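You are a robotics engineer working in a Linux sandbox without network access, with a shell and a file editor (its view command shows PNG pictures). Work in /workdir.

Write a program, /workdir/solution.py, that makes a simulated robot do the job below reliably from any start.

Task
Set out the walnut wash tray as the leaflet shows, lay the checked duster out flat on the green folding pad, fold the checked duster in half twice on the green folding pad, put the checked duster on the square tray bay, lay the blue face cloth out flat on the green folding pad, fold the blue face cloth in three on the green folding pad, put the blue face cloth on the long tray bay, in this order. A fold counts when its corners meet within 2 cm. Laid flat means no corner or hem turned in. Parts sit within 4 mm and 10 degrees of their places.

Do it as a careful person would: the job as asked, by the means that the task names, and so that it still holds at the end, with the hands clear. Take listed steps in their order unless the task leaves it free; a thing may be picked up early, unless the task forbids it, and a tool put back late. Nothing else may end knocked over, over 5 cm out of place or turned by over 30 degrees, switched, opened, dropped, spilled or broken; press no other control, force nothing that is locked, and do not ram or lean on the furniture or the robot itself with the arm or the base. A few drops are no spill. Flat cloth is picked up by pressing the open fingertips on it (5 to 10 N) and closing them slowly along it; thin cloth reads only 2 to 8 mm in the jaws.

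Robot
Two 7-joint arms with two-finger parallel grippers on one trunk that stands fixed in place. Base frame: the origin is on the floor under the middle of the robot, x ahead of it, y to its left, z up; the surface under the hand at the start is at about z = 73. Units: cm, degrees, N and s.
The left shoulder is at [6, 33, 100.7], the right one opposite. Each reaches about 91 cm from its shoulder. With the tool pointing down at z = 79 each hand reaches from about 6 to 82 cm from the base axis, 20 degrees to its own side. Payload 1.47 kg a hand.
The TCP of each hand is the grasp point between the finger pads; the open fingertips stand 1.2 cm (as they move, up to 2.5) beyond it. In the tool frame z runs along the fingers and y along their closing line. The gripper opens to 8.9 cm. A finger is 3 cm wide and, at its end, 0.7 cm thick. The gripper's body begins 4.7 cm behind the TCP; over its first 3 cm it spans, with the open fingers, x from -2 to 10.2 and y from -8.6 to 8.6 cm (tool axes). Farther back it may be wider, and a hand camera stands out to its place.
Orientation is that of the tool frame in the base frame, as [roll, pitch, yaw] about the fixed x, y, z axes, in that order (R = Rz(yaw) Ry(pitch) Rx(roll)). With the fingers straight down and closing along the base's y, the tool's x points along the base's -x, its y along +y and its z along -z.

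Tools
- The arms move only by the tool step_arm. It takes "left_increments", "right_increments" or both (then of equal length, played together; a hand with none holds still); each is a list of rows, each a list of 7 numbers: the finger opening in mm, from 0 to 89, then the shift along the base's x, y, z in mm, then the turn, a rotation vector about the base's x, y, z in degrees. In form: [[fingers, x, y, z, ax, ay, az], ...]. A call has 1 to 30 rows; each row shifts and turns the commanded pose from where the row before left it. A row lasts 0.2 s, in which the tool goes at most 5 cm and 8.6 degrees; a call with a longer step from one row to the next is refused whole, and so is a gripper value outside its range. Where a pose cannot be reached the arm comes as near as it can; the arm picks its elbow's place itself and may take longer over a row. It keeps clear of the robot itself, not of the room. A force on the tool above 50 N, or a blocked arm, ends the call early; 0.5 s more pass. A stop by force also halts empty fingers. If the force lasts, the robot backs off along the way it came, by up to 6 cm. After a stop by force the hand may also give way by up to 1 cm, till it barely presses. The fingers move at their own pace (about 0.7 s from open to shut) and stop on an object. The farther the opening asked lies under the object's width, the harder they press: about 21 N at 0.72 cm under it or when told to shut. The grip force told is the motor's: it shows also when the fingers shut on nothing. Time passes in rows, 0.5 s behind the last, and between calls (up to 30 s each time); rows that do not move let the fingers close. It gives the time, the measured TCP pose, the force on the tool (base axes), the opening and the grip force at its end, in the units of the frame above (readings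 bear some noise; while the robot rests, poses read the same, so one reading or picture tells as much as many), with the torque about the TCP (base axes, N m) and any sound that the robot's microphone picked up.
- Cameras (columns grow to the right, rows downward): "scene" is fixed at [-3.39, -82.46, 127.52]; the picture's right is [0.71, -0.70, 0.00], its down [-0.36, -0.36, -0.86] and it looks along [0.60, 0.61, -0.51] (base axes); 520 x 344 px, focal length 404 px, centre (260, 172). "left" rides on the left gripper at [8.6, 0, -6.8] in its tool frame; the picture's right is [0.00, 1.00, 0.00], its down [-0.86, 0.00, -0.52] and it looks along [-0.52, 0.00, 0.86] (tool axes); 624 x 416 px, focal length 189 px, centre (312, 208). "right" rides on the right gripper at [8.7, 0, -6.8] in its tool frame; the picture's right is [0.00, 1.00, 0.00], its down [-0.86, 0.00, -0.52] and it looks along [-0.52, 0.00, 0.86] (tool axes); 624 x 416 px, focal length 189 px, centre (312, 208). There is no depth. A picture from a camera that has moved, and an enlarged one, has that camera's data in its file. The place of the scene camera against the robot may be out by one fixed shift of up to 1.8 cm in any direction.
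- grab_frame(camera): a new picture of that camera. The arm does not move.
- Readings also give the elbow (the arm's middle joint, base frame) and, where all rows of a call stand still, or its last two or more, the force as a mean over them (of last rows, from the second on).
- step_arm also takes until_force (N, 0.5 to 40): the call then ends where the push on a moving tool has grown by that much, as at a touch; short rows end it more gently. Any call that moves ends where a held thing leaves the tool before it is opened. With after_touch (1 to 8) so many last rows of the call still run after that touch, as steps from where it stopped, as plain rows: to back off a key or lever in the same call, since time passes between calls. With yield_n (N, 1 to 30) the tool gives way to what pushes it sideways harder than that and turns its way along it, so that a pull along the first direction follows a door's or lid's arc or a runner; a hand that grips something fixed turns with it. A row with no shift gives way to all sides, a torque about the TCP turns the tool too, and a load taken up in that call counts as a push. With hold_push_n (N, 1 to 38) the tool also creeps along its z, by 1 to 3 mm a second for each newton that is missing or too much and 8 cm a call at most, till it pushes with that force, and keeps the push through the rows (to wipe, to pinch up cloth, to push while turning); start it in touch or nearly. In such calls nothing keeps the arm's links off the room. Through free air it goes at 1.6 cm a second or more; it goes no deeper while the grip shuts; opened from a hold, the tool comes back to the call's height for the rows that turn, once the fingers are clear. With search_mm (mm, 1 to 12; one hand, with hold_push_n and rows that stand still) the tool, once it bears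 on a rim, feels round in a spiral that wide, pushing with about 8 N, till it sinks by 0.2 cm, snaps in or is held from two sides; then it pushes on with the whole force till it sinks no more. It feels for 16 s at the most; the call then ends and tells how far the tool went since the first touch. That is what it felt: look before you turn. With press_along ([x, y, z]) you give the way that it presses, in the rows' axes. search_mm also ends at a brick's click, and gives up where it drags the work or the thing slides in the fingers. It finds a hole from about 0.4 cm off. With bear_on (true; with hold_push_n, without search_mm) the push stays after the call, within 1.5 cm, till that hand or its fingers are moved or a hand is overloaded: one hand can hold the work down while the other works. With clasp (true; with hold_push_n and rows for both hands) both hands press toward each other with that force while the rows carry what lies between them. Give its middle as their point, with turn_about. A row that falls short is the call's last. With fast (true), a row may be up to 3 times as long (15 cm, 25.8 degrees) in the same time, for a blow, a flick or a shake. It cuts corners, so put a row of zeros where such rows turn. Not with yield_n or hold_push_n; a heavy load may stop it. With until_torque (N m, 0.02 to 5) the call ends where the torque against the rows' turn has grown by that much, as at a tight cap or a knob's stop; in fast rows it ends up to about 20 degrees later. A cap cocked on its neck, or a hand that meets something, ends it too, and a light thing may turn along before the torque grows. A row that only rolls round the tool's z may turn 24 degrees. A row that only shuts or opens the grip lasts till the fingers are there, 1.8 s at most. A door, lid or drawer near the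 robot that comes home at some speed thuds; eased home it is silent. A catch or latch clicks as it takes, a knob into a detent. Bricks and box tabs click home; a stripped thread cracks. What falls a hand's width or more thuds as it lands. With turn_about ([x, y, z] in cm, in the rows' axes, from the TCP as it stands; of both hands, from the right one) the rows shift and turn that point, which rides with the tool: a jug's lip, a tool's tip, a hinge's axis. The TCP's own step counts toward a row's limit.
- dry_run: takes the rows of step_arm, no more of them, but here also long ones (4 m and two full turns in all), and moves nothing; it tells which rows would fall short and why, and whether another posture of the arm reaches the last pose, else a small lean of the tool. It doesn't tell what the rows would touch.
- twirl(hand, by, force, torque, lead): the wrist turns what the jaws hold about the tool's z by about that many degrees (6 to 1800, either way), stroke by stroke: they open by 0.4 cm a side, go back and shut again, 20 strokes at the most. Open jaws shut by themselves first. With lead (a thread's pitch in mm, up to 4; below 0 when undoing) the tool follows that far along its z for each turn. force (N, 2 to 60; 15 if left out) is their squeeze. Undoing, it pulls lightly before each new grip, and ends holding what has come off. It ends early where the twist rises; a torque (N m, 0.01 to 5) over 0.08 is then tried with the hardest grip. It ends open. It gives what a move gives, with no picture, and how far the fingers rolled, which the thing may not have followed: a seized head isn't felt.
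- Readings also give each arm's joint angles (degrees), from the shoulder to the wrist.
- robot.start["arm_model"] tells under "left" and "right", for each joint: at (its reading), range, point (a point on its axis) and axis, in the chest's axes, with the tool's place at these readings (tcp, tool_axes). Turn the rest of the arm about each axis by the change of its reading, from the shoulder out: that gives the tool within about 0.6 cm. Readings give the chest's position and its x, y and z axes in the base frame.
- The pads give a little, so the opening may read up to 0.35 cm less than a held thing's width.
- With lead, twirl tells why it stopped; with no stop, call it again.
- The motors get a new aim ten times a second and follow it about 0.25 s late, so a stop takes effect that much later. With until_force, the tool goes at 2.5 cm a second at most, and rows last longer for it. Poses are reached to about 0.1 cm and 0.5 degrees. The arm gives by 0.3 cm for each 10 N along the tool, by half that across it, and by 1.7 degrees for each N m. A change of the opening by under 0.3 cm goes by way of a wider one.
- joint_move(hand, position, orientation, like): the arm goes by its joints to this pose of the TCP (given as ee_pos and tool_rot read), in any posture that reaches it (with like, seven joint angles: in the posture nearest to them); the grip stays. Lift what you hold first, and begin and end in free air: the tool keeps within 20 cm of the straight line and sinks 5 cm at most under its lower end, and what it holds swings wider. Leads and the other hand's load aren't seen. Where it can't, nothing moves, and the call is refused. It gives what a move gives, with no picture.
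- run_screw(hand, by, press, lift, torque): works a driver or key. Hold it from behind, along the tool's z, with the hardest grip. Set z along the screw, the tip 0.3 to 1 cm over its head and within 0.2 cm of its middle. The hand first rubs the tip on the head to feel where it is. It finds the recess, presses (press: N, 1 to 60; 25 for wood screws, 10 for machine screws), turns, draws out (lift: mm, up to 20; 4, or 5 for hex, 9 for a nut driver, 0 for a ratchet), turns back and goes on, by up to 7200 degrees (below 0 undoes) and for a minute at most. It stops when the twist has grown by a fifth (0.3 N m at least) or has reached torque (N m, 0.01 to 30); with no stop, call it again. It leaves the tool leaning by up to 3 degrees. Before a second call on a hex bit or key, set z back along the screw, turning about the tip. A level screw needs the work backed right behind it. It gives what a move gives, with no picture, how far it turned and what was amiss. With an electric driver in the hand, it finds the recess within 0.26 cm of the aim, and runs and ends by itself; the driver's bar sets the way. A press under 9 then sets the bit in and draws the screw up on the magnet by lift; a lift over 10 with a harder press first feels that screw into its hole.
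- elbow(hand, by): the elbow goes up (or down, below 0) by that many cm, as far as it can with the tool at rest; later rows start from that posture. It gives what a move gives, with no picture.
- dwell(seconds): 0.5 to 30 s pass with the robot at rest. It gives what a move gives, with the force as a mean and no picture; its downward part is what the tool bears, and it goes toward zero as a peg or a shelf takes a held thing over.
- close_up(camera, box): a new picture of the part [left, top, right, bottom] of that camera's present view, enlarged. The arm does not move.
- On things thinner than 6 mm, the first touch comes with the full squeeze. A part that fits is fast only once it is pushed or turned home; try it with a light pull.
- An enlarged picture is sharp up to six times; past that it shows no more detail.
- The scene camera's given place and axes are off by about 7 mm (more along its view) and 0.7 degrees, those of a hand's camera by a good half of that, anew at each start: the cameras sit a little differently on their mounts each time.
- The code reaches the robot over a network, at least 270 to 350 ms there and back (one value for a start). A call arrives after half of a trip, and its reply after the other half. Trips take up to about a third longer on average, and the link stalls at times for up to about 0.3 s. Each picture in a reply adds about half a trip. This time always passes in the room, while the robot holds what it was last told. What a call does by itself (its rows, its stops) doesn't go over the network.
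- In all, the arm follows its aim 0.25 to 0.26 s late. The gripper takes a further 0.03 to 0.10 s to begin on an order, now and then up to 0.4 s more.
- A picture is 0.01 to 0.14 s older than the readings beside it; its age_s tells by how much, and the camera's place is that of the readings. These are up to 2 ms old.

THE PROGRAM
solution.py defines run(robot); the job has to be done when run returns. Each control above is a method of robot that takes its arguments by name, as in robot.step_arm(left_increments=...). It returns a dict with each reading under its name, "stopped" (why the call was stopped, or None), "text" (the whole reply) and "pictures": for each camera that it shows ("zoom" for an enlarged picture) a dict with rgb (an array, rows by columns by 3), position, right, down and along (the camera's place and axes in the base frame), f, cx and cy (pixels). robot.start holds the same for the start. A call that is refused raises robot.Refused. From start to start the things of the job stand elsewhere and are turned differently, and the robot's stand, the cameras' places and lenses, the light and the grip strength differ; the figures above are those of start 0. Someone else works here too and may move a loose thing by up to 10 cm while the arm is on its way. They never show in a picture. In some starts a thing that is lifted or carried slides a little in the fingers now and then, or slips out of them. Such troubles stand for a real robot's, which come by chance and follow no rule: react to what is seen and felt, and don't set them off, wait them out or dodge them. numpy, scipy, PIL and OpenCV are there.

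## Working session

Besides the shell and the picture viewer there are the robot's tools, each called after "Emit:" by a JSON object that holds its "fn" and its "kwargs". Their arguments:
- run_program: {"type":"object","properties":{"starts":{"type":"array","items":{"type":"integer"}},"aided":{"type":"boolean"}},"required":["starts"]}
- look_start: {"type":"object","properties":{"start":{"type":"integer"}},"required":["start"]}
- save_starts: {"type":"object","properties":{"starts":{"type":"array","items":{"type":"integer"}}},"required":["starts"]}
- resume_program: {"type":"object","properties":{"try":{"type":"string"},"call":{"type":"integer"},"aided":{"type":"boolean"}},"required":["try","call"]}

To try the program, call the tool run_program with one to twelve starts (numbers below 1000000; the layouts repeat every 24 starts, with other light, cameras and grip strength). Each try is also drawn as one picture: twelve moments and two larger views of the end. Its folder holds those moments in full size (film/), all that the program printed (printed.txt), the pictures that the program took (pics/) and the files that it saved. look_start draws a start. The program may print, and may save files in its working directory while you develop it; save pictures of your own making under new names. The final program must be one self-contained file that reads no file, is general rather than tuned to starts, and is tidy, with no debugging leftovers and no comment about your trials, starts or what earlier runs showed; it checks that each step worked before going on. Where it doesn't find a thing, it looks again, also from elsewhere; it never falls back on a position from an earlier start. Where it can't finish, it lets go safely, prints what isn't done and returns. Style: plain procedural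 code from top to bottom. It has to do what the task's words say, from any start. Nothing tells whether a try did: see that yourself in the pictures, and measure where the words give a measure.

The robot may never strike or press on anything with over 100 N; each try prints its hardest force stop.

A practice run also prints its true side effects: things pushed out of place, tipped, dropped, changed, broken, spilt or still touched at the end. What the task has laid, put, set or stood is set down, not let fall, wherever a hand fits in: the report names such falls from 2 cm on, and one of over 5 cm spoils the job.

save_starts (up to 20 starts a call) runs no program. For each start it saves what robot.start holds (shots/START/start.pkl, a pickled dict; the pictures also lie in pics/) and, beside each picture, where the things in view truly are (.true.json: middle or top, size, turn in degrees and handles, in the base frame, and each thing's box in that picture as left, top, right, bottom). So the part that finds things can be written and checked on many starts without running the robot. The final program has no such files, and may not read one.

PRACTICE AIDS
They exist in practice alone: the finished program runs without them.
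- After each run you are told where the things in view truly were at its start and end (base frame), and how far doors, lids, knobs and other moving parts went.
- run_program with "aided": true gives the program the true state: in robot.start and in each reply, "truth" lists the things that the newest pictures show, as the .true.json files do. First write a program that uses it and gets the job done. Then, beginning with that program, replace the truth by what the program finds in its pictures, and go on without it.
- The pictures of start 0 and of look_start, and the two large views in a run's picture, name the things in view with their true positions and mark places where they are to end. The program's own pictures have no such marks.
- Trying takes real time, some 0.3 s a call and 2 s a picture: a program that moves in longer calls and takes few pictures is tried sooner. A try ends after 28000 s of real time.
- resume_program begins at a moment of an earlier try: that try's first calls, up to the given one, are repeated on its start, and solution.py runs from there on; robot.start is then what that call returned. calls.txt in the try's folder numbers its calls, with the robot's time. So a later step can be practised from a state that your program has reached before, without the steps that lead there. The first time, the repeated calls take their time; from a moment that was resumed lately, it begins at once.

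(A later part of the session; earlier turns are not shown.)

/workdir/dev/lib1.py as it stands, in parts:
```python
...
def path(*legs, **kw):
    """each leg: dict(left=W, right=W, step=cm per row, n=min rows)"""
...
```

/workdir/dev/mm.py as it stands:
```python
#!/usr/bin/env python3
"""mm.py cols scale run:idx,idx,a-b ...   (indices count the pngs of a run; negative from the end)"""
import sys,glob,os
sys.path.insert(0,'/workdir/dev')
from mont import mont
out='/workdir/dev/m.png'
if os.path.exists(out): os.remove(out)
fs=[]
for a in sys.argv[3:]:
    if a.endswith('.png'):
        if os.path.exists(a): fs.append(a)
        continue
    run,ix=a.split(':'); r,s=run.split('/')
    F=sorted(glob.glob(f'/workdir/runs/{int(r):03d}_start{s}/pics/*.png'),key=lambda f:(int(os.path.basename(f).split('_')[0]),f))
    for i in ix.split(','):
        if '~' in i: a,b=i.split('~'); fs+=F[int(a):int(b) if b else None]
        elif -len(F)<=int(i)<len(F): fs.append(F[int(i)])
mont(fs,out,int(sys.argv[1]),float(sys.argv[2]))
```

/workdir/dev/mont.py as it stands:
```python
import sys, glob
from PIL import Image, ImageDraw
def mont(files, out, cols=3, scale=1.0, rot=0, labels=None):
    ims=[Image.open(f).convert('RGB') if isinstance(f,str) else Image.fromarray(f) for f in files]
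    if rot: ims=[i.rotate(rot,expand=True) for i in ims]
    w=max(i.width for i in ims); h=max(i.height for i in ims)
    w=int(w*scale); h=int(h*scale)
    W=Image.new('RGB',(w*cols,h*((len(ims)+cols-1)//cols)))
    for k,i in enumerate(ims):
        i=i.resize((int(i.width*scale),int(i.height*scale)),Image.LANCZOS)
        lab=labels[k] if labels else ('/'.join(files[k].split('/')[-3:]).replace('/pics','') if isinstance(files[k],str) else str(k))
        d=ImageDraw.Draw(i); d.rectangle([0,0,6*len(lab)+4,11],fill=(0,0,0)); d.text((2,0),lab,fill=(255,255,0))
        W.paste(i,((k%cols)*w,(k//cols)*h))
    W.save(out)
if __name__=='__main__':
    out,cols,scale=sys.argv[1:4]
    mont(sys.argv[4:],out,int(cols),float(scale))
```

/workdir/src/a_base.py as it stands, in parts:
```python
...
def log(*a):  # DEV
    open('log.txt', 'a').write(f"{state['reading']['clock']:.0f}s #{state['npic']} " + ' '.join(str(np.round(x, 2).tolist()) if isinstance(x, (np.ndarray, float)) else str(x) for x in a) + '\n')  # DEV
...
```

Emit:
{"fn": "run_program", "kwargs": {"starts": [0,1,2,3,4,5,6,7,8,9,10,11], "aided": true}}

```text
start 0: the program ran to its end; ended at 398 s after 149 calls; force stops 0; side effects: none; picture: runs/010_start0/film.png
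truly, at the start (base frame, cm): white soap dish middle [74.2, -0.9, 74.2], turned -75.0 degrees; lilac guest soap middle [70.5, 12.4, 74.2], turned 88.0 degrees; teal tooth mug middle [73.8, -13.5, 77.2], turned -121.0 degrees; green shampoo bottle middle [72.5, -29.0, 76.6], turned -93.0 degrees; orange shower gel bottle middle [74.1, -38.0, 76.6], turned 12.0 degrees; pink lotion bottle middle [71.8, -22.5, 76.6], turned 65.0 degrees; checked duster middle [43.1, 19.0, 74.8]; green folding pad top [50.5, -11.5, 73.3], turned 90.0 degrees; square tray bay top [44.3, -41.2, 73.6], turned 90.0 degrees; blue face cloth middle [63.1, 24.0, 75.3]; long tray bay top [50.5, -56.6, 73.6], turned 90.0 degrees; walnut wash tray middle [50.5, -47.5, 73.9], turned -90.0 degrees
truly, at the end (base frame, cm): white soap dish middle [74.2, -0.9, 74.2], turned -75.0 degrees; lilac guest soap middle [70.5, 12.4, 74.2], turned 88.0 degrees; teal tooth mug middle [73.8, -13.5, 77.2], turned -121.0 degrees; green shampoo bottle middle [72.5, -29.0, 76.6], turned -93.0 degrees; orange shower gel bottle middle [74.1, -38.0, 76.6], turned 12.0 degrees; pink lotion bottle middle [71.8, -22.5, 76.6], turned 65.0 degrees; checked duster middle [50.7, -15.9, 74.5]; green folding pad top [50.5, -11.5, 73.3], turned 90.0 degrees; square tray bay top [44.3, -41.2, 73.6], turned 90.0 degrees; blue face cloth middle [63.1, 24.0, 75.3]; long tray bay top [50.5, -56.6, 73.6], turned 90.0 degrees; walnut wash tray middle [50.5, -47.5, 73.9], turned -90.0 degrees

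start 1: the program ran to its end; ended at 472 s after 189 calls; force stops 0; side effects: none; picture: runs/010_start1/film.png
truly, at the start (base frame, cm): white soap dish middle [74.7, 0.9, 74.2], turned -101.0 degrees; lilac guest soap middle [73.0, 21.9, 74.2], turned 25.0 degrees; teal tooth mug middle [76.5, -12.9, 77.2], turned -168.0 degrees; green shampoo bottle middle [70.5, -25.4, 76.6], turned -102.0 degrees; orange shower gel bottle middle [70.1, -36.2, 76.6], turned 90.0 degrees; pink lotion bottle middle [80.8, -29.3, 76.6], turned 148.0 degrees; checked duster middle [46.2, 28.5, 75.0]; green folding pad top [50.5, -1.5, 73.3], turned 90.0 degrees; square tray bay top [44.3, -31.2, 73.6], turned 90.0 degrees; blue face cloth middle [62.8, 29.7, 75.2]; long tray bay top [50.5, -46.6, 73.6], turned 90.0 degrees; walnut wash tray middle [50.5, -37.5, 73.9], turned -90.0 degrees
truly, at the end (base frame, cm): white soap dish middle [74.7, 0.9, 74.2], turned -101.0 degrees; lilac guest soap middle [73.0, 21.9, 74.2], turned 25.0 degrees; teal tooth mug middle [76.5, -12.9, 77.2], turned -168.0 degrees; green shampoo bottle middle [70.5, -25.4, 76.6], turned -102.0 degrees; orange shower gel bottle middle [70.1, -36.2, 76.6], turned 90.0 degrees; pink lotion bottle middle [80.8, -29.3, 76.6], turned 148.0 degrees; checked duster middle [46.2, 28.5, 75.0]; green folding pad top [50.5, -1.5, 73.3], turned 90.0 degrees; square tray bay top [44.3, -31.2, 73.6], turned 90.0 degrees; blue face cloth middle [46.6, -1.7, 73.8]; long tray bay top [50.5, -46.6, 73.6], turned 90.0 degrees; walnut wash tray middle [50.5, -37.5, 73.9], turned -90.0 degrees

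start 2: the program ran to its end; ended at 413 s after 166 calls; force stops 0; side effects: none; picture: runs/010_start2/film.png
truly, at the start (base frame, cm): white soap dish middle [68.3, 12.1, 74.2], turned -98.0 degrees; lilac guest soap middle [62.5, 27.7, 74.2], turned 56.0 degrees; teal tooth mug middle [66.5, -12.3, 77.2], turned -39.0 degrees; green shampoo bottle middle [65.5, -20.2, 76.6], turned -61.0 degrees; orange shower gel bottle middle [61.4, -5.0, 76.6], turned 177.0 degrees; pink lotion bottle middle [65.6, 3.7, 76.6], turned 81.0 degrees; checked duster middle [27.2, 39.6, 75.0]; green folding pad top [40.5, 8.5, 73.3], turned 90.0 degrees; square tray bay top [34.3, -21.2, 73.6], turned 90.0 degrees; blue face cloth middle [45.9, 36.1, 74.8]; long tray bay top [40.5, -36.6, 73.6], turned 90.0 degrees; walnut wash tray middle [40.5, -27.5, 73.9], turned -90.0 degrees
truly, at the end (base frame, cm): white soap dish middle [68.3, 12.1, 74.2], turned -98.0 degrees; lilac guest soap middle [62.5, 27.7, 74.2], turned 56.0 degrees; teal tooth mug middle [66.5, -12.3, 77.2], turned -39.0 degrees; green shampoo bottle middle [65.5, -20.2, 76.6], turned -61.0 degrees; orange shower gel bottle middle [61.4, -5.0, 76.6], turned 177.0 degrees; pink lotion bottle middle [65.6, 3.7, 76.6], turned 81.0 degrees; checked duster middle [37.5, 7.6, 73.7]; green folding pad top [40.5, 8.5, 73.3], turned 90.0 degrees; square tray bay top [34.3, -21.2, 73.6], turned 90.0 degrees; blue face cloth middle [45.9, 36.1, 74.8]; long tray bay top [40.5, -36.6, 73.6], turned 90.0 degrees; walnut wash tray middle [40.5, -27.5, 73.9], turned -90.0 degrees

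start 3: the program ran to its end; ended at 406 s after 174 calls; force stops 0; side effects: none; picture: runs/010_start3/film.png
truly, at the start (base frame, cm): white soap dish middle [71.1, -2.7, 74.2], turned -87.0 degrees; lilac guest soap middle [70.3, 11.3, 74.2], turned 56.0 degrees; teal tooth mug middle [68.9, -14.0, 77.2], turned -161.0 degrees; green shampoo bottle middle [69.6, -42.3, 76.6], turned -92.0 degrees; orange shower gel bottle middle [70.7, -26.9, 76.6], turned 104.0 degrees; pink lotion bottle middle [75.4, -37.0, 76.6], turned -172.0 degrees; checked duster middle [35.9, 15.7, 75.4]; green folding pad top [45.5, -6.5, 73.3], turned 90.0 degrees; square tray bay top [39.3, -36.2, 73.6], turned 90.0 degrees; blue face cloth middle [58.1, 25.9, 75.0]; long tray bay top [45.5, -51.6, 73.6], turned 90.0 degrees; walnut wash tray middle [45.5, -42.5, 73.9], turned -90.0 degrees
truly, at the end (base frame, cm): white soap dish middle [71.1, -2.7, 74.2], turned -87.0 degrees; lilac guest soap middle [70.3, 11.3, 74.2], turned 56.0 degrees; teal tooth mug middle [68.9, -14.0, 77.2], turned -161.0 degrees; green shampoo bottle middle [69.6, -42.3, 76.6], turned -92.0 degrees; orange shower gel bottle middle [70.7, -26.9, 76.6], turned 104.0 degrees; pink lotion bottle middle [75.4, -37.0, 76.6], turned -172.0 degrees; checked duster middle [35.9, 15.7, 75.4]; green folding pad top [45.5, -6.5, 73.3], turned 90.0 degrees; square tray bay top [39.3, -36.2, 73.6], turned 90.0 degrees; blue face cloth middle [42.7, -5.8, 73.7]; long tray bay top [45.5, -51.6, 73.6], turned 90.0 degrees; walnut wash tray middle [45.5, -42.5, 73.9], turned -90.0 degrees

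start 4: the program ran to its end; ended at 387 s after 154 calls; force stops 0; side effects: wash duster is still touched; picture: runs/010_start4/film.png
truly, at the start (base frame, cm): white soap dish middle [68.6, 9.7, 74.2], turned 95.0 degrees; lilac guest soap middle [70.3, -6.7, 74.2], turned 148.0 degrees; teal tooth mug middle [71.3, -29.8, 77.2], turned 175.0 degrees; green shampoo bottle middle [67.8, -20.2, 76.6], turned -129.0 degrees; orange shower gel bottle middle [67.0, -39.1, 76.6], turned -18.0 degrees; pink lotion bottle middle [73.1, 1.2, 76.6], turned 86.0 degrees; checked duster middle [40.0, 30.1, 75.2]; green folding pad top [45.5, -1.5, 73.3], turned 90.0 degrees; square tray bay top [39.3, -31.2, 73.6], turned 90.0 degrees; blue face cloth middle [65.7, 31.2, 74.9]; long tray bay top [45.5, -46.6, 73.6], turned 90.0 degrees; walnut wash tray middle [45.5, -37.5, 73.9], turned -90.0 degrees
truly, at the end (base frame, cm): white soap dish middle [68.6, 9.7, 74.2], turned 95.0 degrees; lilac guest soap middle [70.3, -6.7, 74.2], turned 148.0 degrees; teal tooth mug middle [71.3, -29.8, 77.2], turned 175.0 degrees; green shampoo bottle middle [67.8, -20.2, 76.6], turned -129.0 degrees; orange shower gel bottle middle [67.0, -39.1, 76.6], turned -18.0 degrees; pink lotion bottle middle [73.1, 1.2, 76.6], turned 86.0 degrees; checked duster middle [42.1, -2.6, 75.1]; green folding pad top [45.5, -1.5, 73.3], turned 90.0 degrees; square tray bay top [39.3, -31.2, 73.6], turned 90.0 degrees; blue face cloth middle [65.7, 31.2, 74.9]; long tray bay top [45.5, -46.6, 73.6], turned 90.0 degrees; walnut wash tray middle [45.5, -37.5, 73.9], turned -90.0 degrees

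start 5: the program ran to its end; ended at 466 s after 177 calls; force stops 0; side effects: none; picture: runs/010_start5/film.png
truly, at the start (base frame, cm): white soap dish middle [63.7, -1.0, 74.2], turned -78.0 degrees; lilac guest soap middle [64.8, 14.9, 74.2], turned -172.0 degrees; teal tooth mug middle [64.5, -15.6, 77.2], turned -166.0 degrees; green shampoo bottle middle [67.9, -23.6, 76.6], turned 143.0 degrees; orange shower gel bottle middle [59.9, -36.1, 76.6], turned -115.0 degrees; pink lotion bottle middle [71.8, -34.2, 76.6], turned -104.0 degrees; checked duster middle [27.2, 24.7, 74.5]; green folding pad top [40.5, -1.5, 73.3], turned 90.0 degrees; square tray bay top [34.3, -31.2, 73.6], turned 90.0 degrees; blue face cloth middle [50.0, 35.5, 74.9]; long tray bay top [40.5, -46.6, 73.6], turned 90.0 degrees; walnut wash tray middle [40.5, -37.5, 73.9], turned -90.0 degrees; wash tray leaflet middle [82.1, -2.0, 86.3], turned -88.0 degrees
truly, at the end (base frame, cm): white soap dish middle [63.7, -1.0, 74.2], turned -78.0 degrees; lilac guest soap middle [64.8, 14.9, 74.2], turned -172.0 degrees; teal tooth mug middle [64.5, -15.6, 77.2], turned -166.0 degrees; green shampoo bottle middle [67.9, -23.6, 76.6], turned 143.0 degrees; orange shower gel bottle middle [59.9, -36.1, 76.6], turned -115.0 degrees; pink lotion bottle middle [71.8, -34.2, 76.6], turned -104.0 degrees; checked duster middle [27.2, 24.7, 74.5]; green folding pad top [40.5, -1.5, 73.3], turned 90.0 degrees; square tray bay top [34.3, -31.2, 73.6], turned 90.0 degrees; blue face cloth middle [36.9, -1.8, 74.2]; long tray bay top [40.5, -46.6, 73.6], turned 90.0 degrees; walnut wash tray middle [40.5, -37.5, 73.9], turned -90.0 degrees

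start 6: the program ran to its end; ended at 475 s after 182 calls; force stops 1, the hardest at 50 N; side effects: none; picture: runs/010_start6/film.png
truly, at the start (base frame, cm): white soap dish middle [64.3, -10.0, 74.2], turned 43.0 degrees; lilac guest soap middle [64.3, 14.9, 74.2], turned 59.0 degrees; teal tooth mug middle [70.3, -34.8, 77.2], turned 148.0 degrees; green shampoo bottle middle [59.6, -46.0, 76.6], turned 169.0 degrees; orange shower gel bottle middle [62.0, -34.5, 76.6], turned -148.0 degrees; pink lotion bottle middle [63.5, -25.3, 76.6], turned -48.0 degrees; checked duster middle [28.4, 24.2, 75.0]; green folding pad top [40.5, -6.5, 73.3], turned 90.0 degrees; square tray bay top [34.3, -36.2, 73.6], turned 90.0 degrees; blue face cloth middle [51.2, 27.5, 75.4]; long tray bay top [40.5, -51.6, 73.6], turned 90.0 degrees; walnut wash tray middle [40.5, -42.5, 73.9], turned -90.0 degrees
truly, at the end (base frame, cm): white soap dish middle [64.3, -10.0, 74.2], turned 43.0 degrees; lilac guest soap middle [64.3, 14.9, 74.2], turned 59.0 degrees; teal tooth mug middle [70.3, -34.8, 77.2], turned 148.0 degrees; green shampoo bottle middle [59.6, -46.0, 76.6], turned 169.0 degrees; orange shower gel bottle middle [62.0, -34.5, 76.6], turned -148.0 degrees; pink lotion bottle middle [63.5, -25.3, 76.6], turned -48.0 degrees; checked duster middle [31.3, -7.3, 73.8]; green folding pad top [40.5, -6.5, 73.3], turned 90.0 degrees; square tray bay top [34.3, -36.2, 73.6], turned 90.0 degrees; blue face cloth middle [51.2, 27.5, 75.4]; long tray bay top [40.5, -51.6, 73.6], turned 90.0 degrees; walnut wash tray middle [40.5, -42.5, 73.9], turned -90.0 degrees

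start 7: the program ran to its end; ended at 294 s after 126 calls; force stops 0; side effects: none; picture: runs/010_start7/film.png
truly, at the start (base frame, cm): white soap dish middle [70.5, 9.1, 74.2], turned 20.0 degrees; lilac guest soap middle [72.4, 22.7, 74.2], turned -38.0 degrees; teal tooth mug middle [72.5, -7.2, 77.2], turned -80.0 degrees; green shampoo bottle middle [67.2, -22.6, 76.6], turned -173.0 degrees; orange shower gel bottle middle [70.0, -39.1, 76.6], turned -28.0 degrees; pink lotion bottle middle [66.6, -16.7, 76.6], turned 102.0 degrees; checked duster middle [37.4, 34.1, 74.8]; green folding pad top [45.5, 3.5, 73.3], turned 90.0 degrees; square tray bay top [39.3, -26.2, 73.6], turned 90.0 degrees; blue face cloth middle [57.0, 33.1, 75.1]; long tray bay top [45.5, -41.6, 73.6], turned 90.0 degrees; walnut wash tray middle [45.5, -32.5, 73.9], turned -90.0 degrees
truly, at the end (base frame, cm): white soap dish middle [70.5, 9.1, 74.2], turned 20.0 degrees; lilac guest soap middle [72.4, 22.7, 74.2], turned -38.0 degrees; teal tooth mug middle [72.5, -7.2, 77.2], turned -80.0 degrees; green shampoo bottle middle [67.2, -22.6, 76.6], turned -173.0 degrees; orange shower gel bottle middle [70.0, -39.1, 76.6], turned -28.0 degrees; pink lotion bottle middle [66.6, -16.7, 76.6], turned 102.0 degrees; checked duster middle [37.4, 34.1, 74.8]; green folding pad top [45.5, 3.5, 73.3], turned 90.0 degrees; square tray bay top [39.3, -26.2, 73.6], turned 90.0 degrees; blue face cloth middle [51.7, 4.5, 73.8]; long tray bay top [45.5, -41.6, 73.6], turned 90.0 degrees; walnut wash tray middle [45.5, -32.5, 73.9], turned -90.0 degrees

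start 8: the program ran to its end; ended at 242 s after 92 calls; force stops 0; side effects: none; picture: runs/010_start8/film.png
truly, at the start (base frame, cm): white soap dish middle [68.2, 4.1, 74.2], turned -159.0 degrees; lilac guest soap middle [68.0, 21.8, 74.2], turned 152.0 degrees; teal tooth mug middle [73.0, -12.9, 77.2], turned 51.0 degrees; green shampoo bottle middle [75.9, -27.5, 76.6], turned 88.0 degrees; orange shower gel bottle middle [72.3, -21.7, 76.6], turned -19.0 degrees; pink lotion bottle middle [65.3, -15.8, 76.6], turned -162.0 degrees; checked duster middle [43.5, 33.2, 75.0]; green folding pad top [45.5, 3.5, 73.3], turned 90.0 degrees; square tray bay top [39.3, -26.2, 73.6], turned 90.0 degrees; blue face cloth middle [59.8, 29.3, 74.7]; long tray bay top [45.5, -41.6, 73.6], turned 90.0 degrees
truly, at the end (base frame, cm): white soap dish middle [68.2, 4.1, 74.2], turned -159.0 degrees; lilac guest soap middle [68.0, 21.8, 74.2], turned 152.0 degrees; teal tooth mug middle [73.0, -12.9, 77.2], turned 51.0 degrees; green shampoo bottle middle [75.9, -27.5, 76.6], turned 88.0 degrees; orange shower gel bottle middle [72.3, -21.7, 76.6], turned -19.0 degrees; pink lotion bottle middle [65.3, -15.8, 76.6], turned -162.0 degrees; checked duster middle [45.3, 5.5, 74.8]; green folding pad top [45.5, 3.5, 73.3], turned 90.0 degrees; square tray bay top [39.3, -26.2, 73.6], turned 90.0 degrees; blue face cloth middle [59.8, 29.3, 74.7]; long tray bay top [45.5, -41.6, 73.6], turned 90.0 degrees; walnut wash tray middle [45.5, -32.5, 73.9], turned -90.0 degrees

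start 9: the program ran to its end; ended at 412 s after 160 calls; force stops 0; side effects: none; picture: runs/010_start9/film.png
truly, at the start (base frame, cm): white soap dish middle [64.0, -3.2, 74.2], turned -88.0 degrees; lilac guest soap middle [65.4, 14.7, 74.2], turned -119.0 degrees; teal tooth mug middle [64.0, -14.0, 77.2], turned -90.0 degrees; green shampoo bottle middle [64.8, -28.9, 76.6], turned 1.0 degrees; orange shower gel bottle middle [60.8, -21.3, 76.6], turned -75.0 degrees; pink lotion bottle middle [65.4, -41.3, 76.6], turned 48.0 degrees; checked duster middle [34.4, 17.6, 74.7]; green folding pad top [40.5, -6.5, 73.3], turned 90.0 degrees; square tray bay top [34.3, -36.2, 73.6], turned 90.0 degrees; blue face cloth middle [53.5, 23.2, 75.2]; long tray bay top [40.5, -51.6, 73.6], turned 90.0 degrees; walnut wash tray middle [40.5, -42.5, 73.9], turned -90.0 degrees; wash tray leaflet middle [82.4, -9.2, 86.3], turned -93.0 degrees
truly, at the end (base frame, cm): white soap dish middle [64.0, -3.2, 74.2], turned -88.0 degrees; lilac guest soap middle [65.4, 14.7, 74.2], turned -119.0 degrees; teal tooth mug middle [64.0, -14.0, 77.2], turned -90.0 degrees; green shampoo bottle middle [64.8, -28.9, 76.6], turned 1.0 degrees; orange shower gel bottle middle [60.8, -21.3, 76.6], turned -75.0 degrees; pink lotion bottle middle [65.4, -41.3, 76.6], turned 48.0 degrees; checked duster middle [34.1, 17.8, 74.6]; green folding pad top [40.5, -6.5, 73.3], turned 90.0 degrees; square tray bay top [34.3, -36.2, 73.6], turned 90.0 degrees; blue face cloth middle [36.5, -6.7, 74.0]; long tray bay top [40.5, -51.6, 73.6], turned 90.0 degrees; walnut wash tray middle [40.5, -42.5, 73.9], turned -90.0 degrees

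start 10: the program ran to its end; ended at 460 s after 173 calls; force stops 0; side effects: none; picture: runs/010_start10/film.png
truly, at the start (base frame, cm): white soap dish middle [69.2, 15.5, 74.2], turned -91.0 degrees; lilac guest soap middle [68.0, 28.4, 74.2], turned -153.0 degrees; teal tooth mug middle [68.7, 5.6, 77.2], turned -169.0 degrees; green shampoo bottle middle [65.4, -18.7, 76.6], turned -118.0 degrees; orange shower gel bottle middle [67.2, -8.0, 76.6], turned 25.0 degrees; pink lotion bottle middle [71.5, -22.2, 76.6], turned 118.0 degrees; checked duster middle [33.9, 35.1, 75.4]; green folding pad top [45.5, 8.5, 73.3], turned 90.0 degrees; square tray bay top [39.3, -21.2, 73.6], turned 90.0 degrees; blue face cloth middle [57.3, 44.7, 75.0]; long tray bay top [45.5, -36.6, 73.6], turned 90.0 degrees; walnut wash tray middle [45.5, -27.5, 73.9], turned -90.0 degrees; wash tray leaflet middle [85.9, 3.7, 86.3], turned -88.0 degrees
truly, at the end (base frame, cm): white soap dish middle [69.2, 15.5, 74.2], turned -91.0 degrees; lilac guest soap middle [68.0, 28.4, 74.2], turned -153.0 degrees; teal tooth mug middle [68.7, 5.6, 77.2], turned -169.0 degrees; green shampoo bottle middle [65.4, -18.7, 76.6], turned -118.0 degrees; orange shower gel bottle middle [67.2, -8.0, 76.6], turned 25.0 degrees; pink lotion bottle middle [71.5, -22.2, 76.6], turned 118.0 degrees; checked duster middle [41.0, 8.3, 73.9]; green folding pad top [45.5, 8.5, 73.3], turned 90.0 degrees; square tray bay top [39.3, -21.2, 73.6], turned 90.0 degrees; blue face cloth middle [57.3, 44.7, 75.0]; long tray bay top [45.5, -36.6, 73.6], turned 90.0 degrees; walnut wash tray middle [45.5, -27.5, 73.9], turned -90.0 degrees

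start 11: the program ran to its end; ended at 426 s after 163 calls; force stops 0; side effects: none; picture: runs/010_start11/film.png
truly, at the start (base frame, cm): white soap dish middle [65.4, 15.7, 74.2], turned 30.0 degrees; lilac guest soap middle [64.9, 26.6, 74.2], turned -21.0 degrees; teal tooth mug middle [68.0, 0.2, 77.2], turned 16.0 degrees; green shampoo bottle middle [63.5, -16.7, 76.6], turned -123.0 degrees; orange shower gel bottle middle [67.6, -27.8, 76.6], turned 117.0 degrees; pink lotion bottle middle [66.9, -8.4, 76.6], turned 116.0 degrees; checked duster middle [36.3, 31.1, 75.1]; green folding pad top [40.5, 8.5, 73.3], turned 90.0 degrees; square tray bay top [34.3, -21.2, 73.6], turned 90.0 degrees; blue face cloth middle [57.1, 39.1, 75.1]; long tray bay top [40.5, -36.6, 73.6], turned 90.0 degrees; walnut wash tray middle [40.5, -27.5, 73.9], turned -90.0 degrees
truly, at the end (base frame, cm): white soap dish middle [65.4, 15.7, 74.2], turned 30.0 degrees; lilac guest soap middle [64.9, 26.6, 74.2], turned -21.0 degrees; teal tooth mug middle [68.0, 0.2, 77.2], turned 16.0 degrees; green shampoo bottle middle [63.5, -16.7, 76.6], turned -123.0 degrees; orange shower gel bottle middle [67.6, -27.8, 76.6], turned 117.0 degrees; pink lotion bottle middle [66.9, -8.4, 76.6], turned 116.0 degrees; checked duster middle [34.2, 30.8, 74.7]; green folding pad top [40.5, 8.5, 73.3], turned 90.0 degrees; square tray bay top [34.3, -21.2, 73.6], turned 90.0 degrees; blue face cloth middle [37.7, 8.0, 74.0]; long tray bay top [40.5, -36.6, 73.6], turned 90.0 degrees; walnut wash tray middle [40.5, -27.5, 73.9], turned -90.0 degrees
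```

```bash
cd /workdir; for s in 0 1 2 3 4 5 6 7 8 9 10 11; do echo "== $s"; grep -hE "HEAP|RELAY|TROUBLE|FOLD|LOOK|Error|short|end" runs/010_start$s/log.txt | sed -e 's/ mid.*//' -e 's/ L\[.*//' -e 's/, /,/g' | cut -c1-110 | tr '\n' '|'; echo; done
```

```text
== 0
51s #11 HEAP|142s #19 LOOK area 642 sides [27.7,24.7,27.2,22.1] gaps [0.1,0.2,0.4,0.2]|142s #19 RELAY A|173s #23 LOOK area 644 sides [27.9,23.1,26.7,23.9] gaps [0.5,0.6,0.4,0.1]|173s #23 RELAY B|203s #27 LOOK area 701 sides [27.5,26.4,28.0,24.4] gaps [0.5,0.7,0.9,0.7]|203s #27 RELAY C|217s #28 TROUBLE pinch failed C|231s #29 LOOK area 394 sides [12.5,25.3,26.2,21.5] gaps [1.7,3.0,1.5,2.4]|231s #29 HEAP|312s #37 LOOK area 631 sides [27.0,24.3,27.5,22.2] gaps [0.3,0.4,0.4,0.6]|312s #37 RELAY D|338s #41 LOOK area 723 sides [27.4,24.3,28.0,28.4] gaps [0.4,0.7,0.0,1.0]|338s #41 FOLD 0|372s #46 LOOK area 390 sides [13.9,27.8,14.2,27.8] gaps [0.2,0.1,0.2,0.4]|398s #50 LOOK area 207 sides [21.7,14.7,14.1,11.3] gaps [1.6,4.7,0.8,1.3]|398s #50 [end] rt=1340|
== 1
52s #11 HEAP|146s #22 LOOK area 290 sides [9.6,16.1,30.3,19.3] gaps [0.7,1.5,0.8,1.0]|146s #22 HEAP|221s #30 LOOK area 479 sides [20.7,24.5,24.3,20.0] gaps [1.0,1.1,2.1,2.7]|221s #30 HEAP|297s #38 LOOK area 289 sides [18.6,23.0,35.1,4.6] gaps [0.9,0.5,2.8,0.0]|297s #38 HEAP|379s #46 LOOK area 394 sides [19.6,20.7,20.2,18.8] gaps [0.3,0.6,0.8,0.3]|379s #46 HEAP|471s #57 LOOK area 513 sides [23.0,22.8,26.1,19.5] gaps [0.8,1.4,0.8,0.9]|471s #57 [end] rt=1737|
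== 2
46s #11 HEAP|161s #25 LOOK area 523 sides [24.7,23.5,21.3,22.2] gaps [0.2,0.2,0.5,0.3]|161s #25 RELAY B|190s #29 LOOK area 606 sides [24.5,28.0,22.1,24.1] gaps [0.5,1.0,1.2,0.7]|190s #29 RELAY C|200s #30 TROUBLE pinch failed C|207s #31 LOOK area 610 sides [23.8,27.5,22.9,24.6] gaps [0.5,0.4,1.2,0.5]|207s #31 RELAY D|221s #32 TROUBLE pinch failed D|236s #33 LOOK area 210 sides [18.8,12.7,13.0,16.8] gaps [4.2,2.4,0.3,0.3]|236s #33 HEAP|320s #43 TROUBLE a corner slipped|332s #44 LOOK area 215 sides [14.2,15.3,10.9,27.5] gaps [1.4,0.8,2.6,2.7]|332s #44 HEAP|412s #52 LOOK area 647 sides [28.6,26.9,23.6,22.7] gaps [0.4,0.9,0.3,0.2]|412s #52 [end] rt=1499|
== 3
50s #11 HEAP|128s #19 LOOK area 487 sides [24.3,24.2,25.4,15.7] gaps [0.3,0.4,0.9,0.7]|128s #19 RELAY B|157s #23 LOOK area 583 sides [22.8,25.5,22.7,25.5] gaps [0.5,0.0,0.2,0.2]|157s #23 RELAY C|187s #27 LOOK area 621 sides [24.5,25.9,24.0,25.4] gaps [0.2,0.8,0.3,0.1]|187s #27 RELAY D|197s #28 TROUBLE pinch failed D|214s #29 LOOK area 171 sides [13.1,19.5,13.1,19.5] gaps [3.8,0.6,5.5,0.5]|214s #29 HEAP|315s #47 TROUBLE no corner was caught|328s #48 LOOK area 195 sides [26.1,8.4,19.6,10.9] gaps [2.4,2.3,0.6,2.0]|328s #48 HEAP|406s #56 LOOK area 516 sides [23.0,26.0,25.5,18.0] gaps [0.0,1.5,1.1,0.7]|406s #56 [end] rt=1464|
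== 4
50s #11 HEAP|168s #25 LOOK area 379 sides [35.1,19.9,35.1,19.9] gaps [1.7,0.7,11.1,12.4]|168s #25 HEAP|251s #33 LOOK area 607 sides [25.3,22.9,27.8,22.7] gaps [0.1,0.3,0.6,1.1]|251s #33 RELAY C|278s #37 LOOK area 700 sides [27.5,25.3,26.5,26.5] gaps [0.5,0.8,0.0,0.4]|278s #37 RELAY D|292s #38 TROUBLE pinch failed D|302s #39 LOOK area 698 sides [27.4,25.4,26.5,26.3] gaps [0.7,1.2,0.0,0.4]|302s #39 RELAY A|329s #43 LOOK area 666 sides [26.2,27.2,22.7,27.0] gaps [0.3,0.8,0.4,0.8]|329s #43 RELAY B|361s #47 LOOK area 728 sides [25.9,27.8,26.4,28.0] gaps [0.9,0.1,0.2,0.2]|361s #47 FOLD 2|387s #48 short left [31.84,11.45,75.85,268.2,54.97,-1.73,0.0] [36.17,11.42,83.07] [267.74,34.08,-1.13] [-21.2,|387s #48 [end] rt=1275|
== 5
49s #11 HEAP|133s #19 LOOK area 481 sides [20.1,21.7,25.8,20.4] gaps [0.8,0.2,1.0,1.1]|133s #19 RELAY C|143s #20 TROUBLE pinch failed C|150s #21 LOOK area 477 sides [20.7,22.1,25.1,19.7] gaps [0.7,0.4,1.1,0.3]|150s #21 RELAY D|169s #22 TROUBLE pinch failed D|184s #23 LOOK area 157 sides [19.8,8.9,18.5,9.6] gaps [2.7,1.0,1.3,2.1]|184s #23 HEAP|281s #34 LOOK area 385 sides [21.0,24.6,18.6,16.0] gaps [0.7,0.2,0.6,1.2]|281s #34 HEAP|325s #40 TROUBLE the lowest point of the cloth is not clear|338s #41 LOOK area 133 sides [14.1,20.6,2.9,15.3] gaps [1.9,3.4,0.3,1.3]|338s #41 HEAP|465s #55 LOOK area 374 sides [22.2,21.8,16.0,19.8] gaps [0.1,1.6,1.6,0.8]|465s #55 [end] rt=1805|
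== 6
51s #11 HEAP|154s #22 LOOK area 587 sides [26.3,23.4,27.3,20.5] gaps [0.3,0.1,0.8,0.6]|154s #22 RELAY D|168s #23 TROUBLE pinch failed D|185s #24 LOOK area 250 sides [15.5,22.1,15.6,12.5] gaps [1.2,0.3,2.8,0.0]|185s #24 HEAP|257s #31 TROUBLE a corner slipped|269s #32 LOOK area 195 sides [18.7,19.1,18.7,19.1] gaps [1.3,9.1,2.7,2.6]|269s #32 HEAP|324s #38 short right [28.39,-22.05,76.3,90.0,0.0,20.0,0.0] [30.08,-21.86,77.62] [90.05,-0.31,20.0] [-104.4,59.|324s #38 TROUBLE the right hand did not get there|334s #39 LOOK area 208 sides [21.6,17.1,18.1,9.6] gaps [1.7,5.7,0.0,1.1]|334s #39 HEAP|385s #45 TROUBLE a hand met something|396s #46 LOOK area 216 sides [17.4,22.4,27.3,4.0] gaps [0.5,0.3,9.6,0.1]|396s #46 HEAP|474s #54 LOOK area 386 sides [41.2,23.2,8.2,20.8] gaps [1.2,0.4,1.4,0.2]|474s #54 [end] rt=1787|
== 7
50s #11 HEAP|168s #28 LOOK area 524 sides [24.8,22.5,25.9,19.0] gaps [0.3,0.5,0.6,0.5]|168s #28 RELAY D|182s #29 TROUBLE pinch failed D|190s #30 LOOK area 519 sides [25.1,22.7,25.0,18.8] gaps [0.3,0.3,0.5,0.5]|190s #30 RELAY A|221s #34 LOOK area 532 sides [25.3,18.5,25.9,23.5] gaps [0.2,0.6,0.1,0.7]|221s #34 RELAY B|251s #38 LOOK area 607 sides [25.2,24.6,25.9,23.1] gaps [0.1,0.3,0.5,0.4]|251s #38 RELAY C|261s #39 TROUBLE pinch failed C|268s #40 LOOK area 612 sides [25.4,24.8,25.8,23.3] gaps [0.2,0.4,0.4,0.4]|268s #40 FOLD 0|293s #45 LOOK area 253 sides [27.0,9.1,26.0,9.9] gaps [0.4,0.8,0.2,0.1]|293s #45 [end] rt=997|
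== 8
51s #11 HEAP|131s #19 LOOK area 615 sides [26.0,20.8,26.7,26.9] gaps [0.7,0.9,0.4,2.1]|131s #19 RELAY A|163s #23 LOOK area 536 sides [25.6,23.2,21.9,21.7] gaps [0.7,0.5,1.0,0.5]|163s #23 RELAY B|194s #27 LOOK area 666 sides [21.3,27.9,28.3,26.7] gaps [0.9,0.9,0.7,1.0]|194s #27 RELAY C|204s #28 TROUBLE pinch failed C|211s #29 LOOK area 670 sides [21.3,27.9,28.4,26.8] gaps [0.9,0.9,0.5,0.9]|211s #29 RELAY D|226s #30 TROUBLE pinch failed D|242s #31 LOOK area 290 sides [17.4,14.7,28.9,14.9] gaps [1.7,1.1,1.7,4.5]|242s #31 [end] rt=767|
== 9
50s #11 HEAP|141s #22 LOOK area 417 sides [19.6,18.0,22.4,22.9] gaps [1.1,0.0,0.6,0.8]|141s #22 HEAP|240s #33 LOOK area 352 sides [18.2,33.6,18.2,33.6] gaps [2.2,10.6,11.4,0.2]|240s #33 HEAP|317s #40 TROUBLE a corner slipped|328s #41 LOOK area 162 sides [23.2,13.3,21.3,3.4] gaps [1.2,2.1,3.5,0.1]|328s #41 HEAP|411s #49 LOOK area 427 sides [23.2,23.2,16.7,20.5] gaps [0.4,0.7,0.7,0.6]|411s #49 [end] rt=1604|
== 10
52s #11 HEAP|118s #18 TROUBLE a corner slipped|131s #19 LOOK area 213 sides [23.5,16.9,23.6,3.0] gaps [0.5,2.7,3.6,0.2]|131s #19 HEAP|203s #26 TROUBLE a corner slipped|214s #27 LOOK area 204 sides [21.8,17.1,21.2,4.3] gaps [2.5,2.9,4.4,0.1]|214s #27 HEAP|296s #35 LOOK area 518 sides [25.6,25.1,24.6,17.4] gaps [0.3,0.9,1.9,0.2]|296s #35 HEAP|380s #43 LOOK area 366 sides [16.2,23.7,33.7,10.9] gaps [2.0,1.0,1.8,0.3]|380s #43 HEAP|459s #51 LOOK area 524 sides [25.1,23.7,23.0,20.4] gaps [0.1,0.3,1.1,0.5]|459s #51 [end] rt=1698|
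== 11
54s #11 HEAP|137s #19 LOOK area 421 sides [22.3,20.7,21.6,18.2] gaps [1.7,0.7,0.5,0.3]|137s #19 RELAY B|168s #23 LOOK area 500 sides [23.4,22.5,22.8,20.9] gaps [0.1,0.8,0.1,0.6]|168s #23 RELAY C|195s #27 LOOK area 556 sides [25.6,23.6,23.9,21.7] gaps [0.5,0.2,1.2,0.5]|195s #27 RELAY D|209s #28 TROUBLE pinch failed D|225s #29 LOOK area 234 sides [19.1,19.5,6.3,22.5] gaps [1.5,3.3,1.9,0.4]|225s #29 HEAP|326s #40 LOOK area 301 sides [18.6,22.6,10.3,20.1] gaps [0.4,1.3,0.7,0.4]|326s #40 HEAP|425s #51 LOOK area 402 sides [22.4,24.2,18.0,17.0] gaps [0.4,0.5,1.3,1.3]|425s #51 [end] rt=1553|
```

```bash
cd /workdir; python3 dev/mm.py 4 0.6 10/0:40~50 10/7:39~45
```

```text
(no output)
```

View /workdir/dev/m.png

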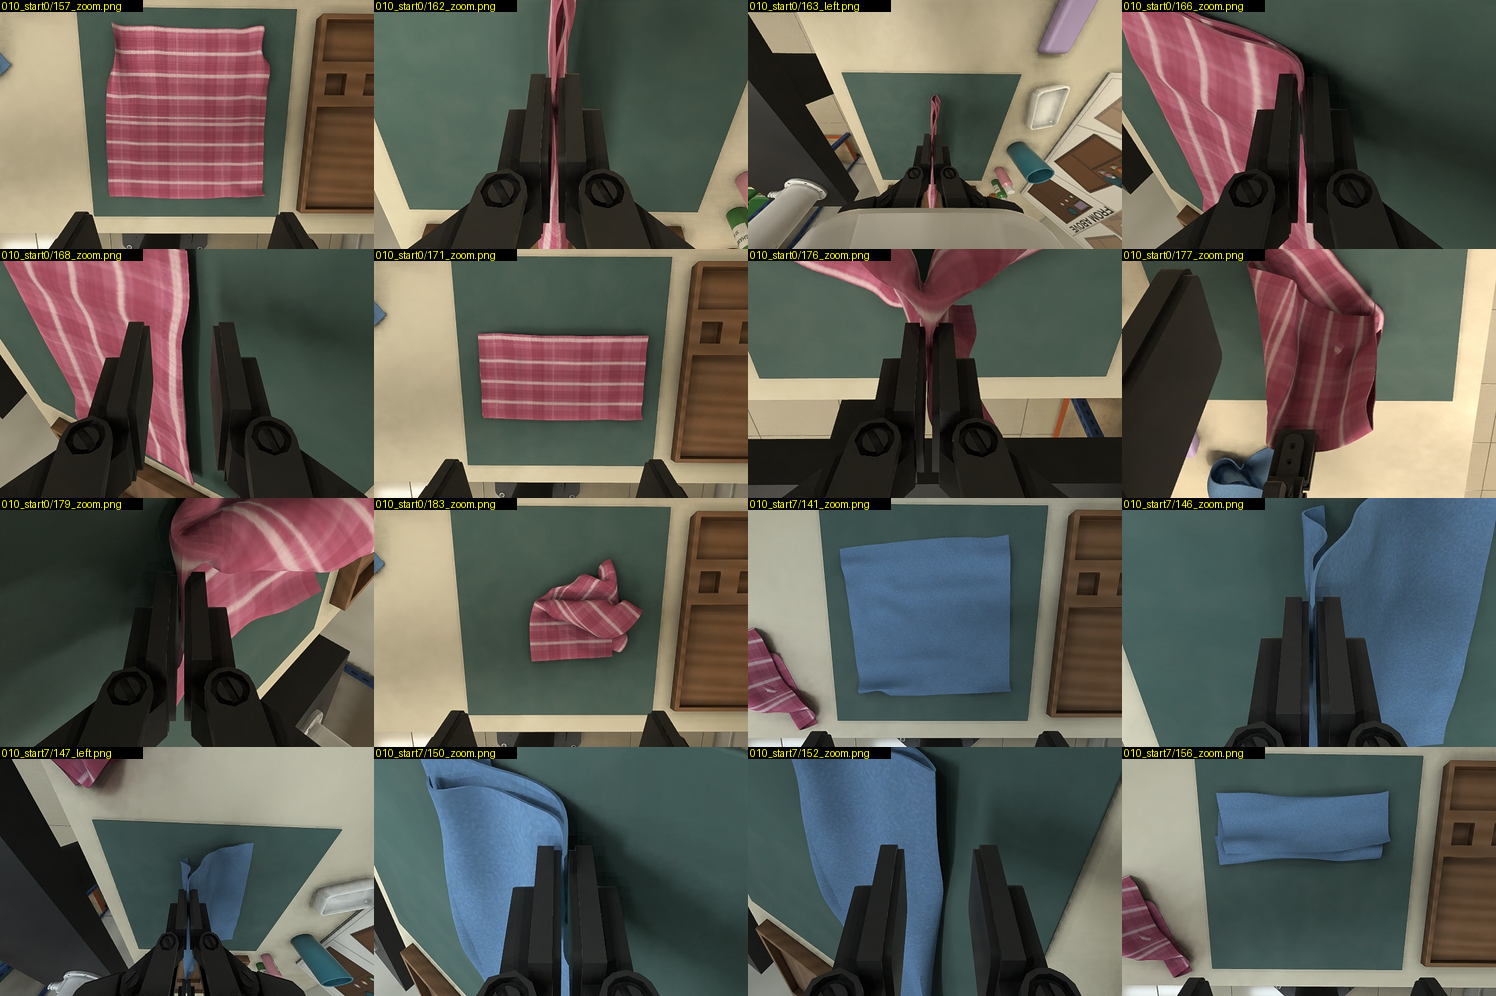

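```bash
cd /workdir; grep -h "lifted" runs/010_start0/log.txt runs/010_start7/log.txt | cut -c1-130; for s in 0 2 3 4 5 6 7 8 11; do grep -h "\[lift " runs/010_start$s/log.txt | sed -E 's/.*\[lift (.)\].* w([-0-9.]+) R.* w([-0-9.]+)/\1 \2 \3/' | tr '\n' ';'; done; python3 dev/mm.py 5 0.5 10/0:18~28 10/3:18~23 10/3:22~27 10/4:42~47
```

```text
357s #43 [lifted] rt=1209 L[51.01, 0.21, 89.42] w0.24 R[50.72, -22.99, 89.4] w0.24
385s #48 [lifted2] rt=1295 L[49.09, -11.66, 89.73] w0.22 R[40.11, -44.43, 103.77] w8.9
278s #42 [lifted] rt=954 L[41.28, 14.59, 83.96] w0.23 R[41.99, -7.52, 83.98] w0.24
A 0.3 0.29;B 0.31 0.23;C 0.15 0.01;D 0.29 0.22;B 0.24 0.28;C 0.0 0.0;D 0.2 0.0;B 0.25 0.27;C 0.17 0.19;D 0.21 0.03;C 0.17 0.27;D 0.0 0.0;A 0.23 0.32;B 0.2 0.27;C 0.0 0.0;D 0.0 0.25;D 0.25 0.01;D 0.02 0.0;A 0.26 0.29;B 0.21 0.14;C 0.0 0.03;A 1.07 0.31;B 0.19 0.23;C 0.0 0.0;D 0.02 0.2;B 0.27 0.18;C 0.15 0.22;D 0.0 0.2;
```

View /workdir/dev/m.png

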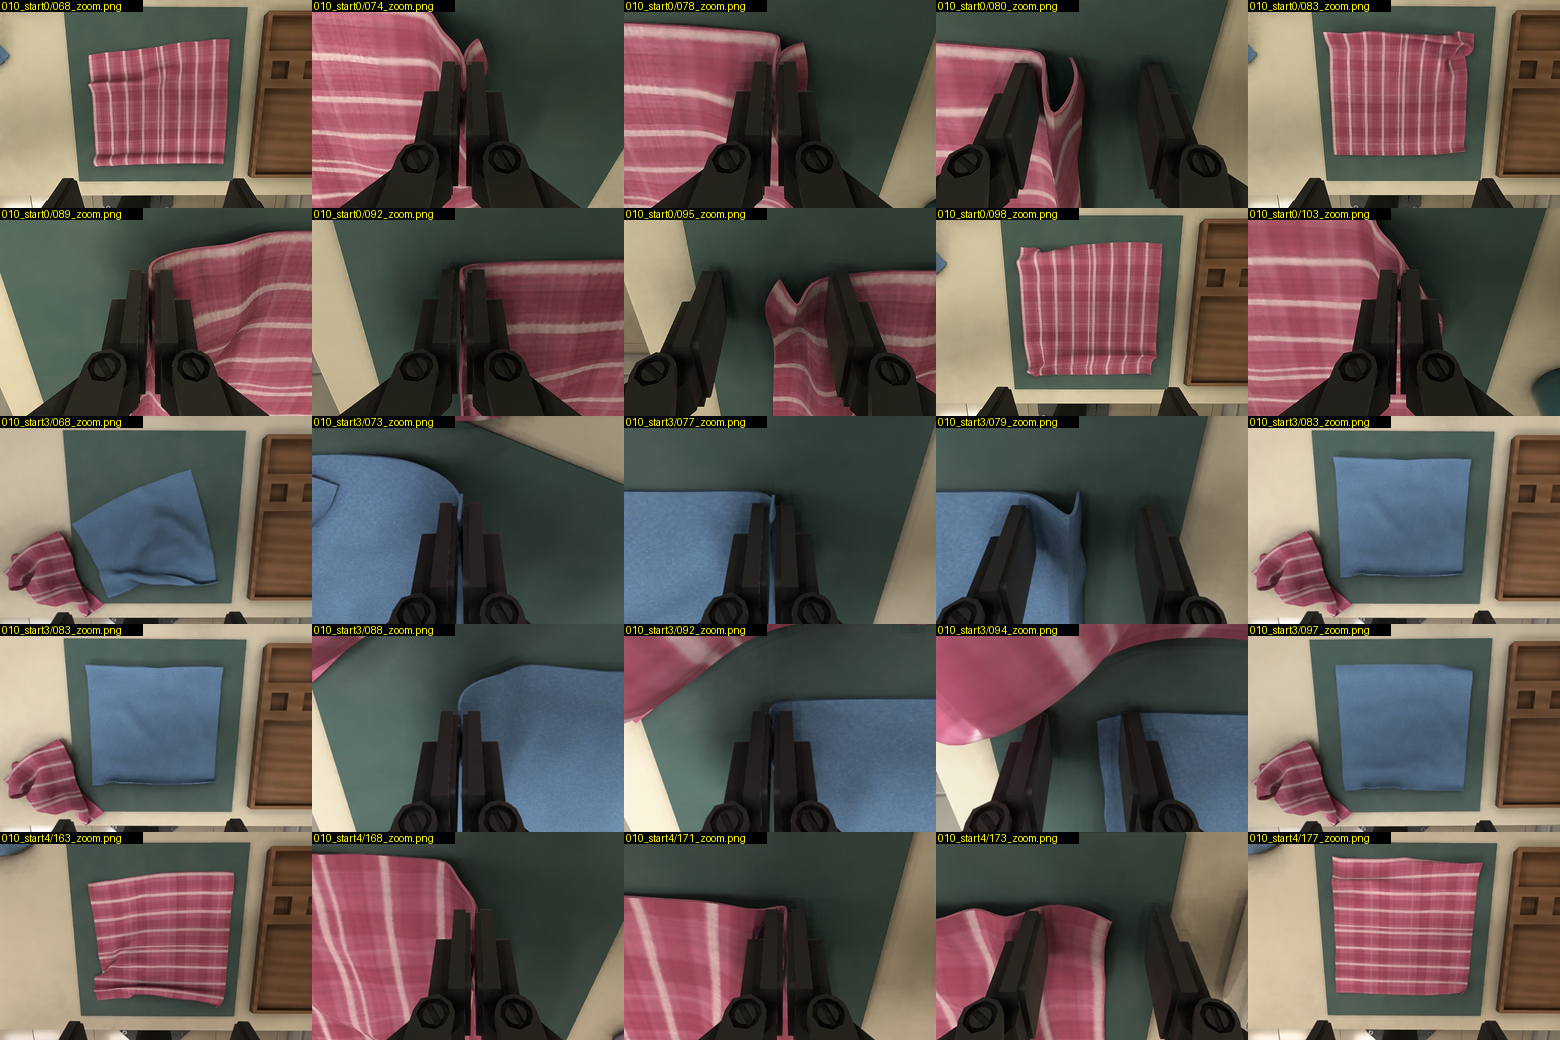

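```bash
cd /workdir; cat > dev/pairs.py <<'E'
import sys,re,glob,os
sys.path.insert(0,'/workdir/dev')
from mont import mont
def pics(run): return sorted(glob.glob(run+'/pics/*.png'),key=lambda f:(int(os.path.basename(f).split('_')[0]),f))
if __name__=='__main__':
    out='/workdir/dev/m.png'
    if os.path.exists(out): os.remove(out)
    fs=[];lab=[]
    for s in sys.argv[2:]:
        run=f'/workdir/runs/{int(sys.argv[1]):03d}_start{s}'; F=pics(run); L=open(run+'/log.txt').read().split('\n')
        ln=''
        for i,l in enumerate(L):
            if ' len ' in l: ln+=' '+l.split('len ')[1][:4]
            if 'HEAP' in l: ln=''
            if ' apex ' in l:
                n=int(re.search(r'#(\d+)',l)[1]); t=[x for x in L[i:i+6] if 'taut' in x]
                w=' '.join(re.findall(r' w([\d.]+)',t[0])) if t else 'x'
                sp=''
                if t:
                    y=re.findall(r'\[[-\d.]+, ([-\d.]+),',t[0]); sp=f'{float(y[0])-float(y[1]):.1f}'
                fs+=F[n-1:n+1]; lab+=[f'{s}#{n}{ln}',f'w {w} span {sp}']
    mont(fs,out,8,0.315,labels=lab)
E
python3 dev/pairs.py 10 1 2 5 6 9 10 11 4
```

```text
(no output)
```

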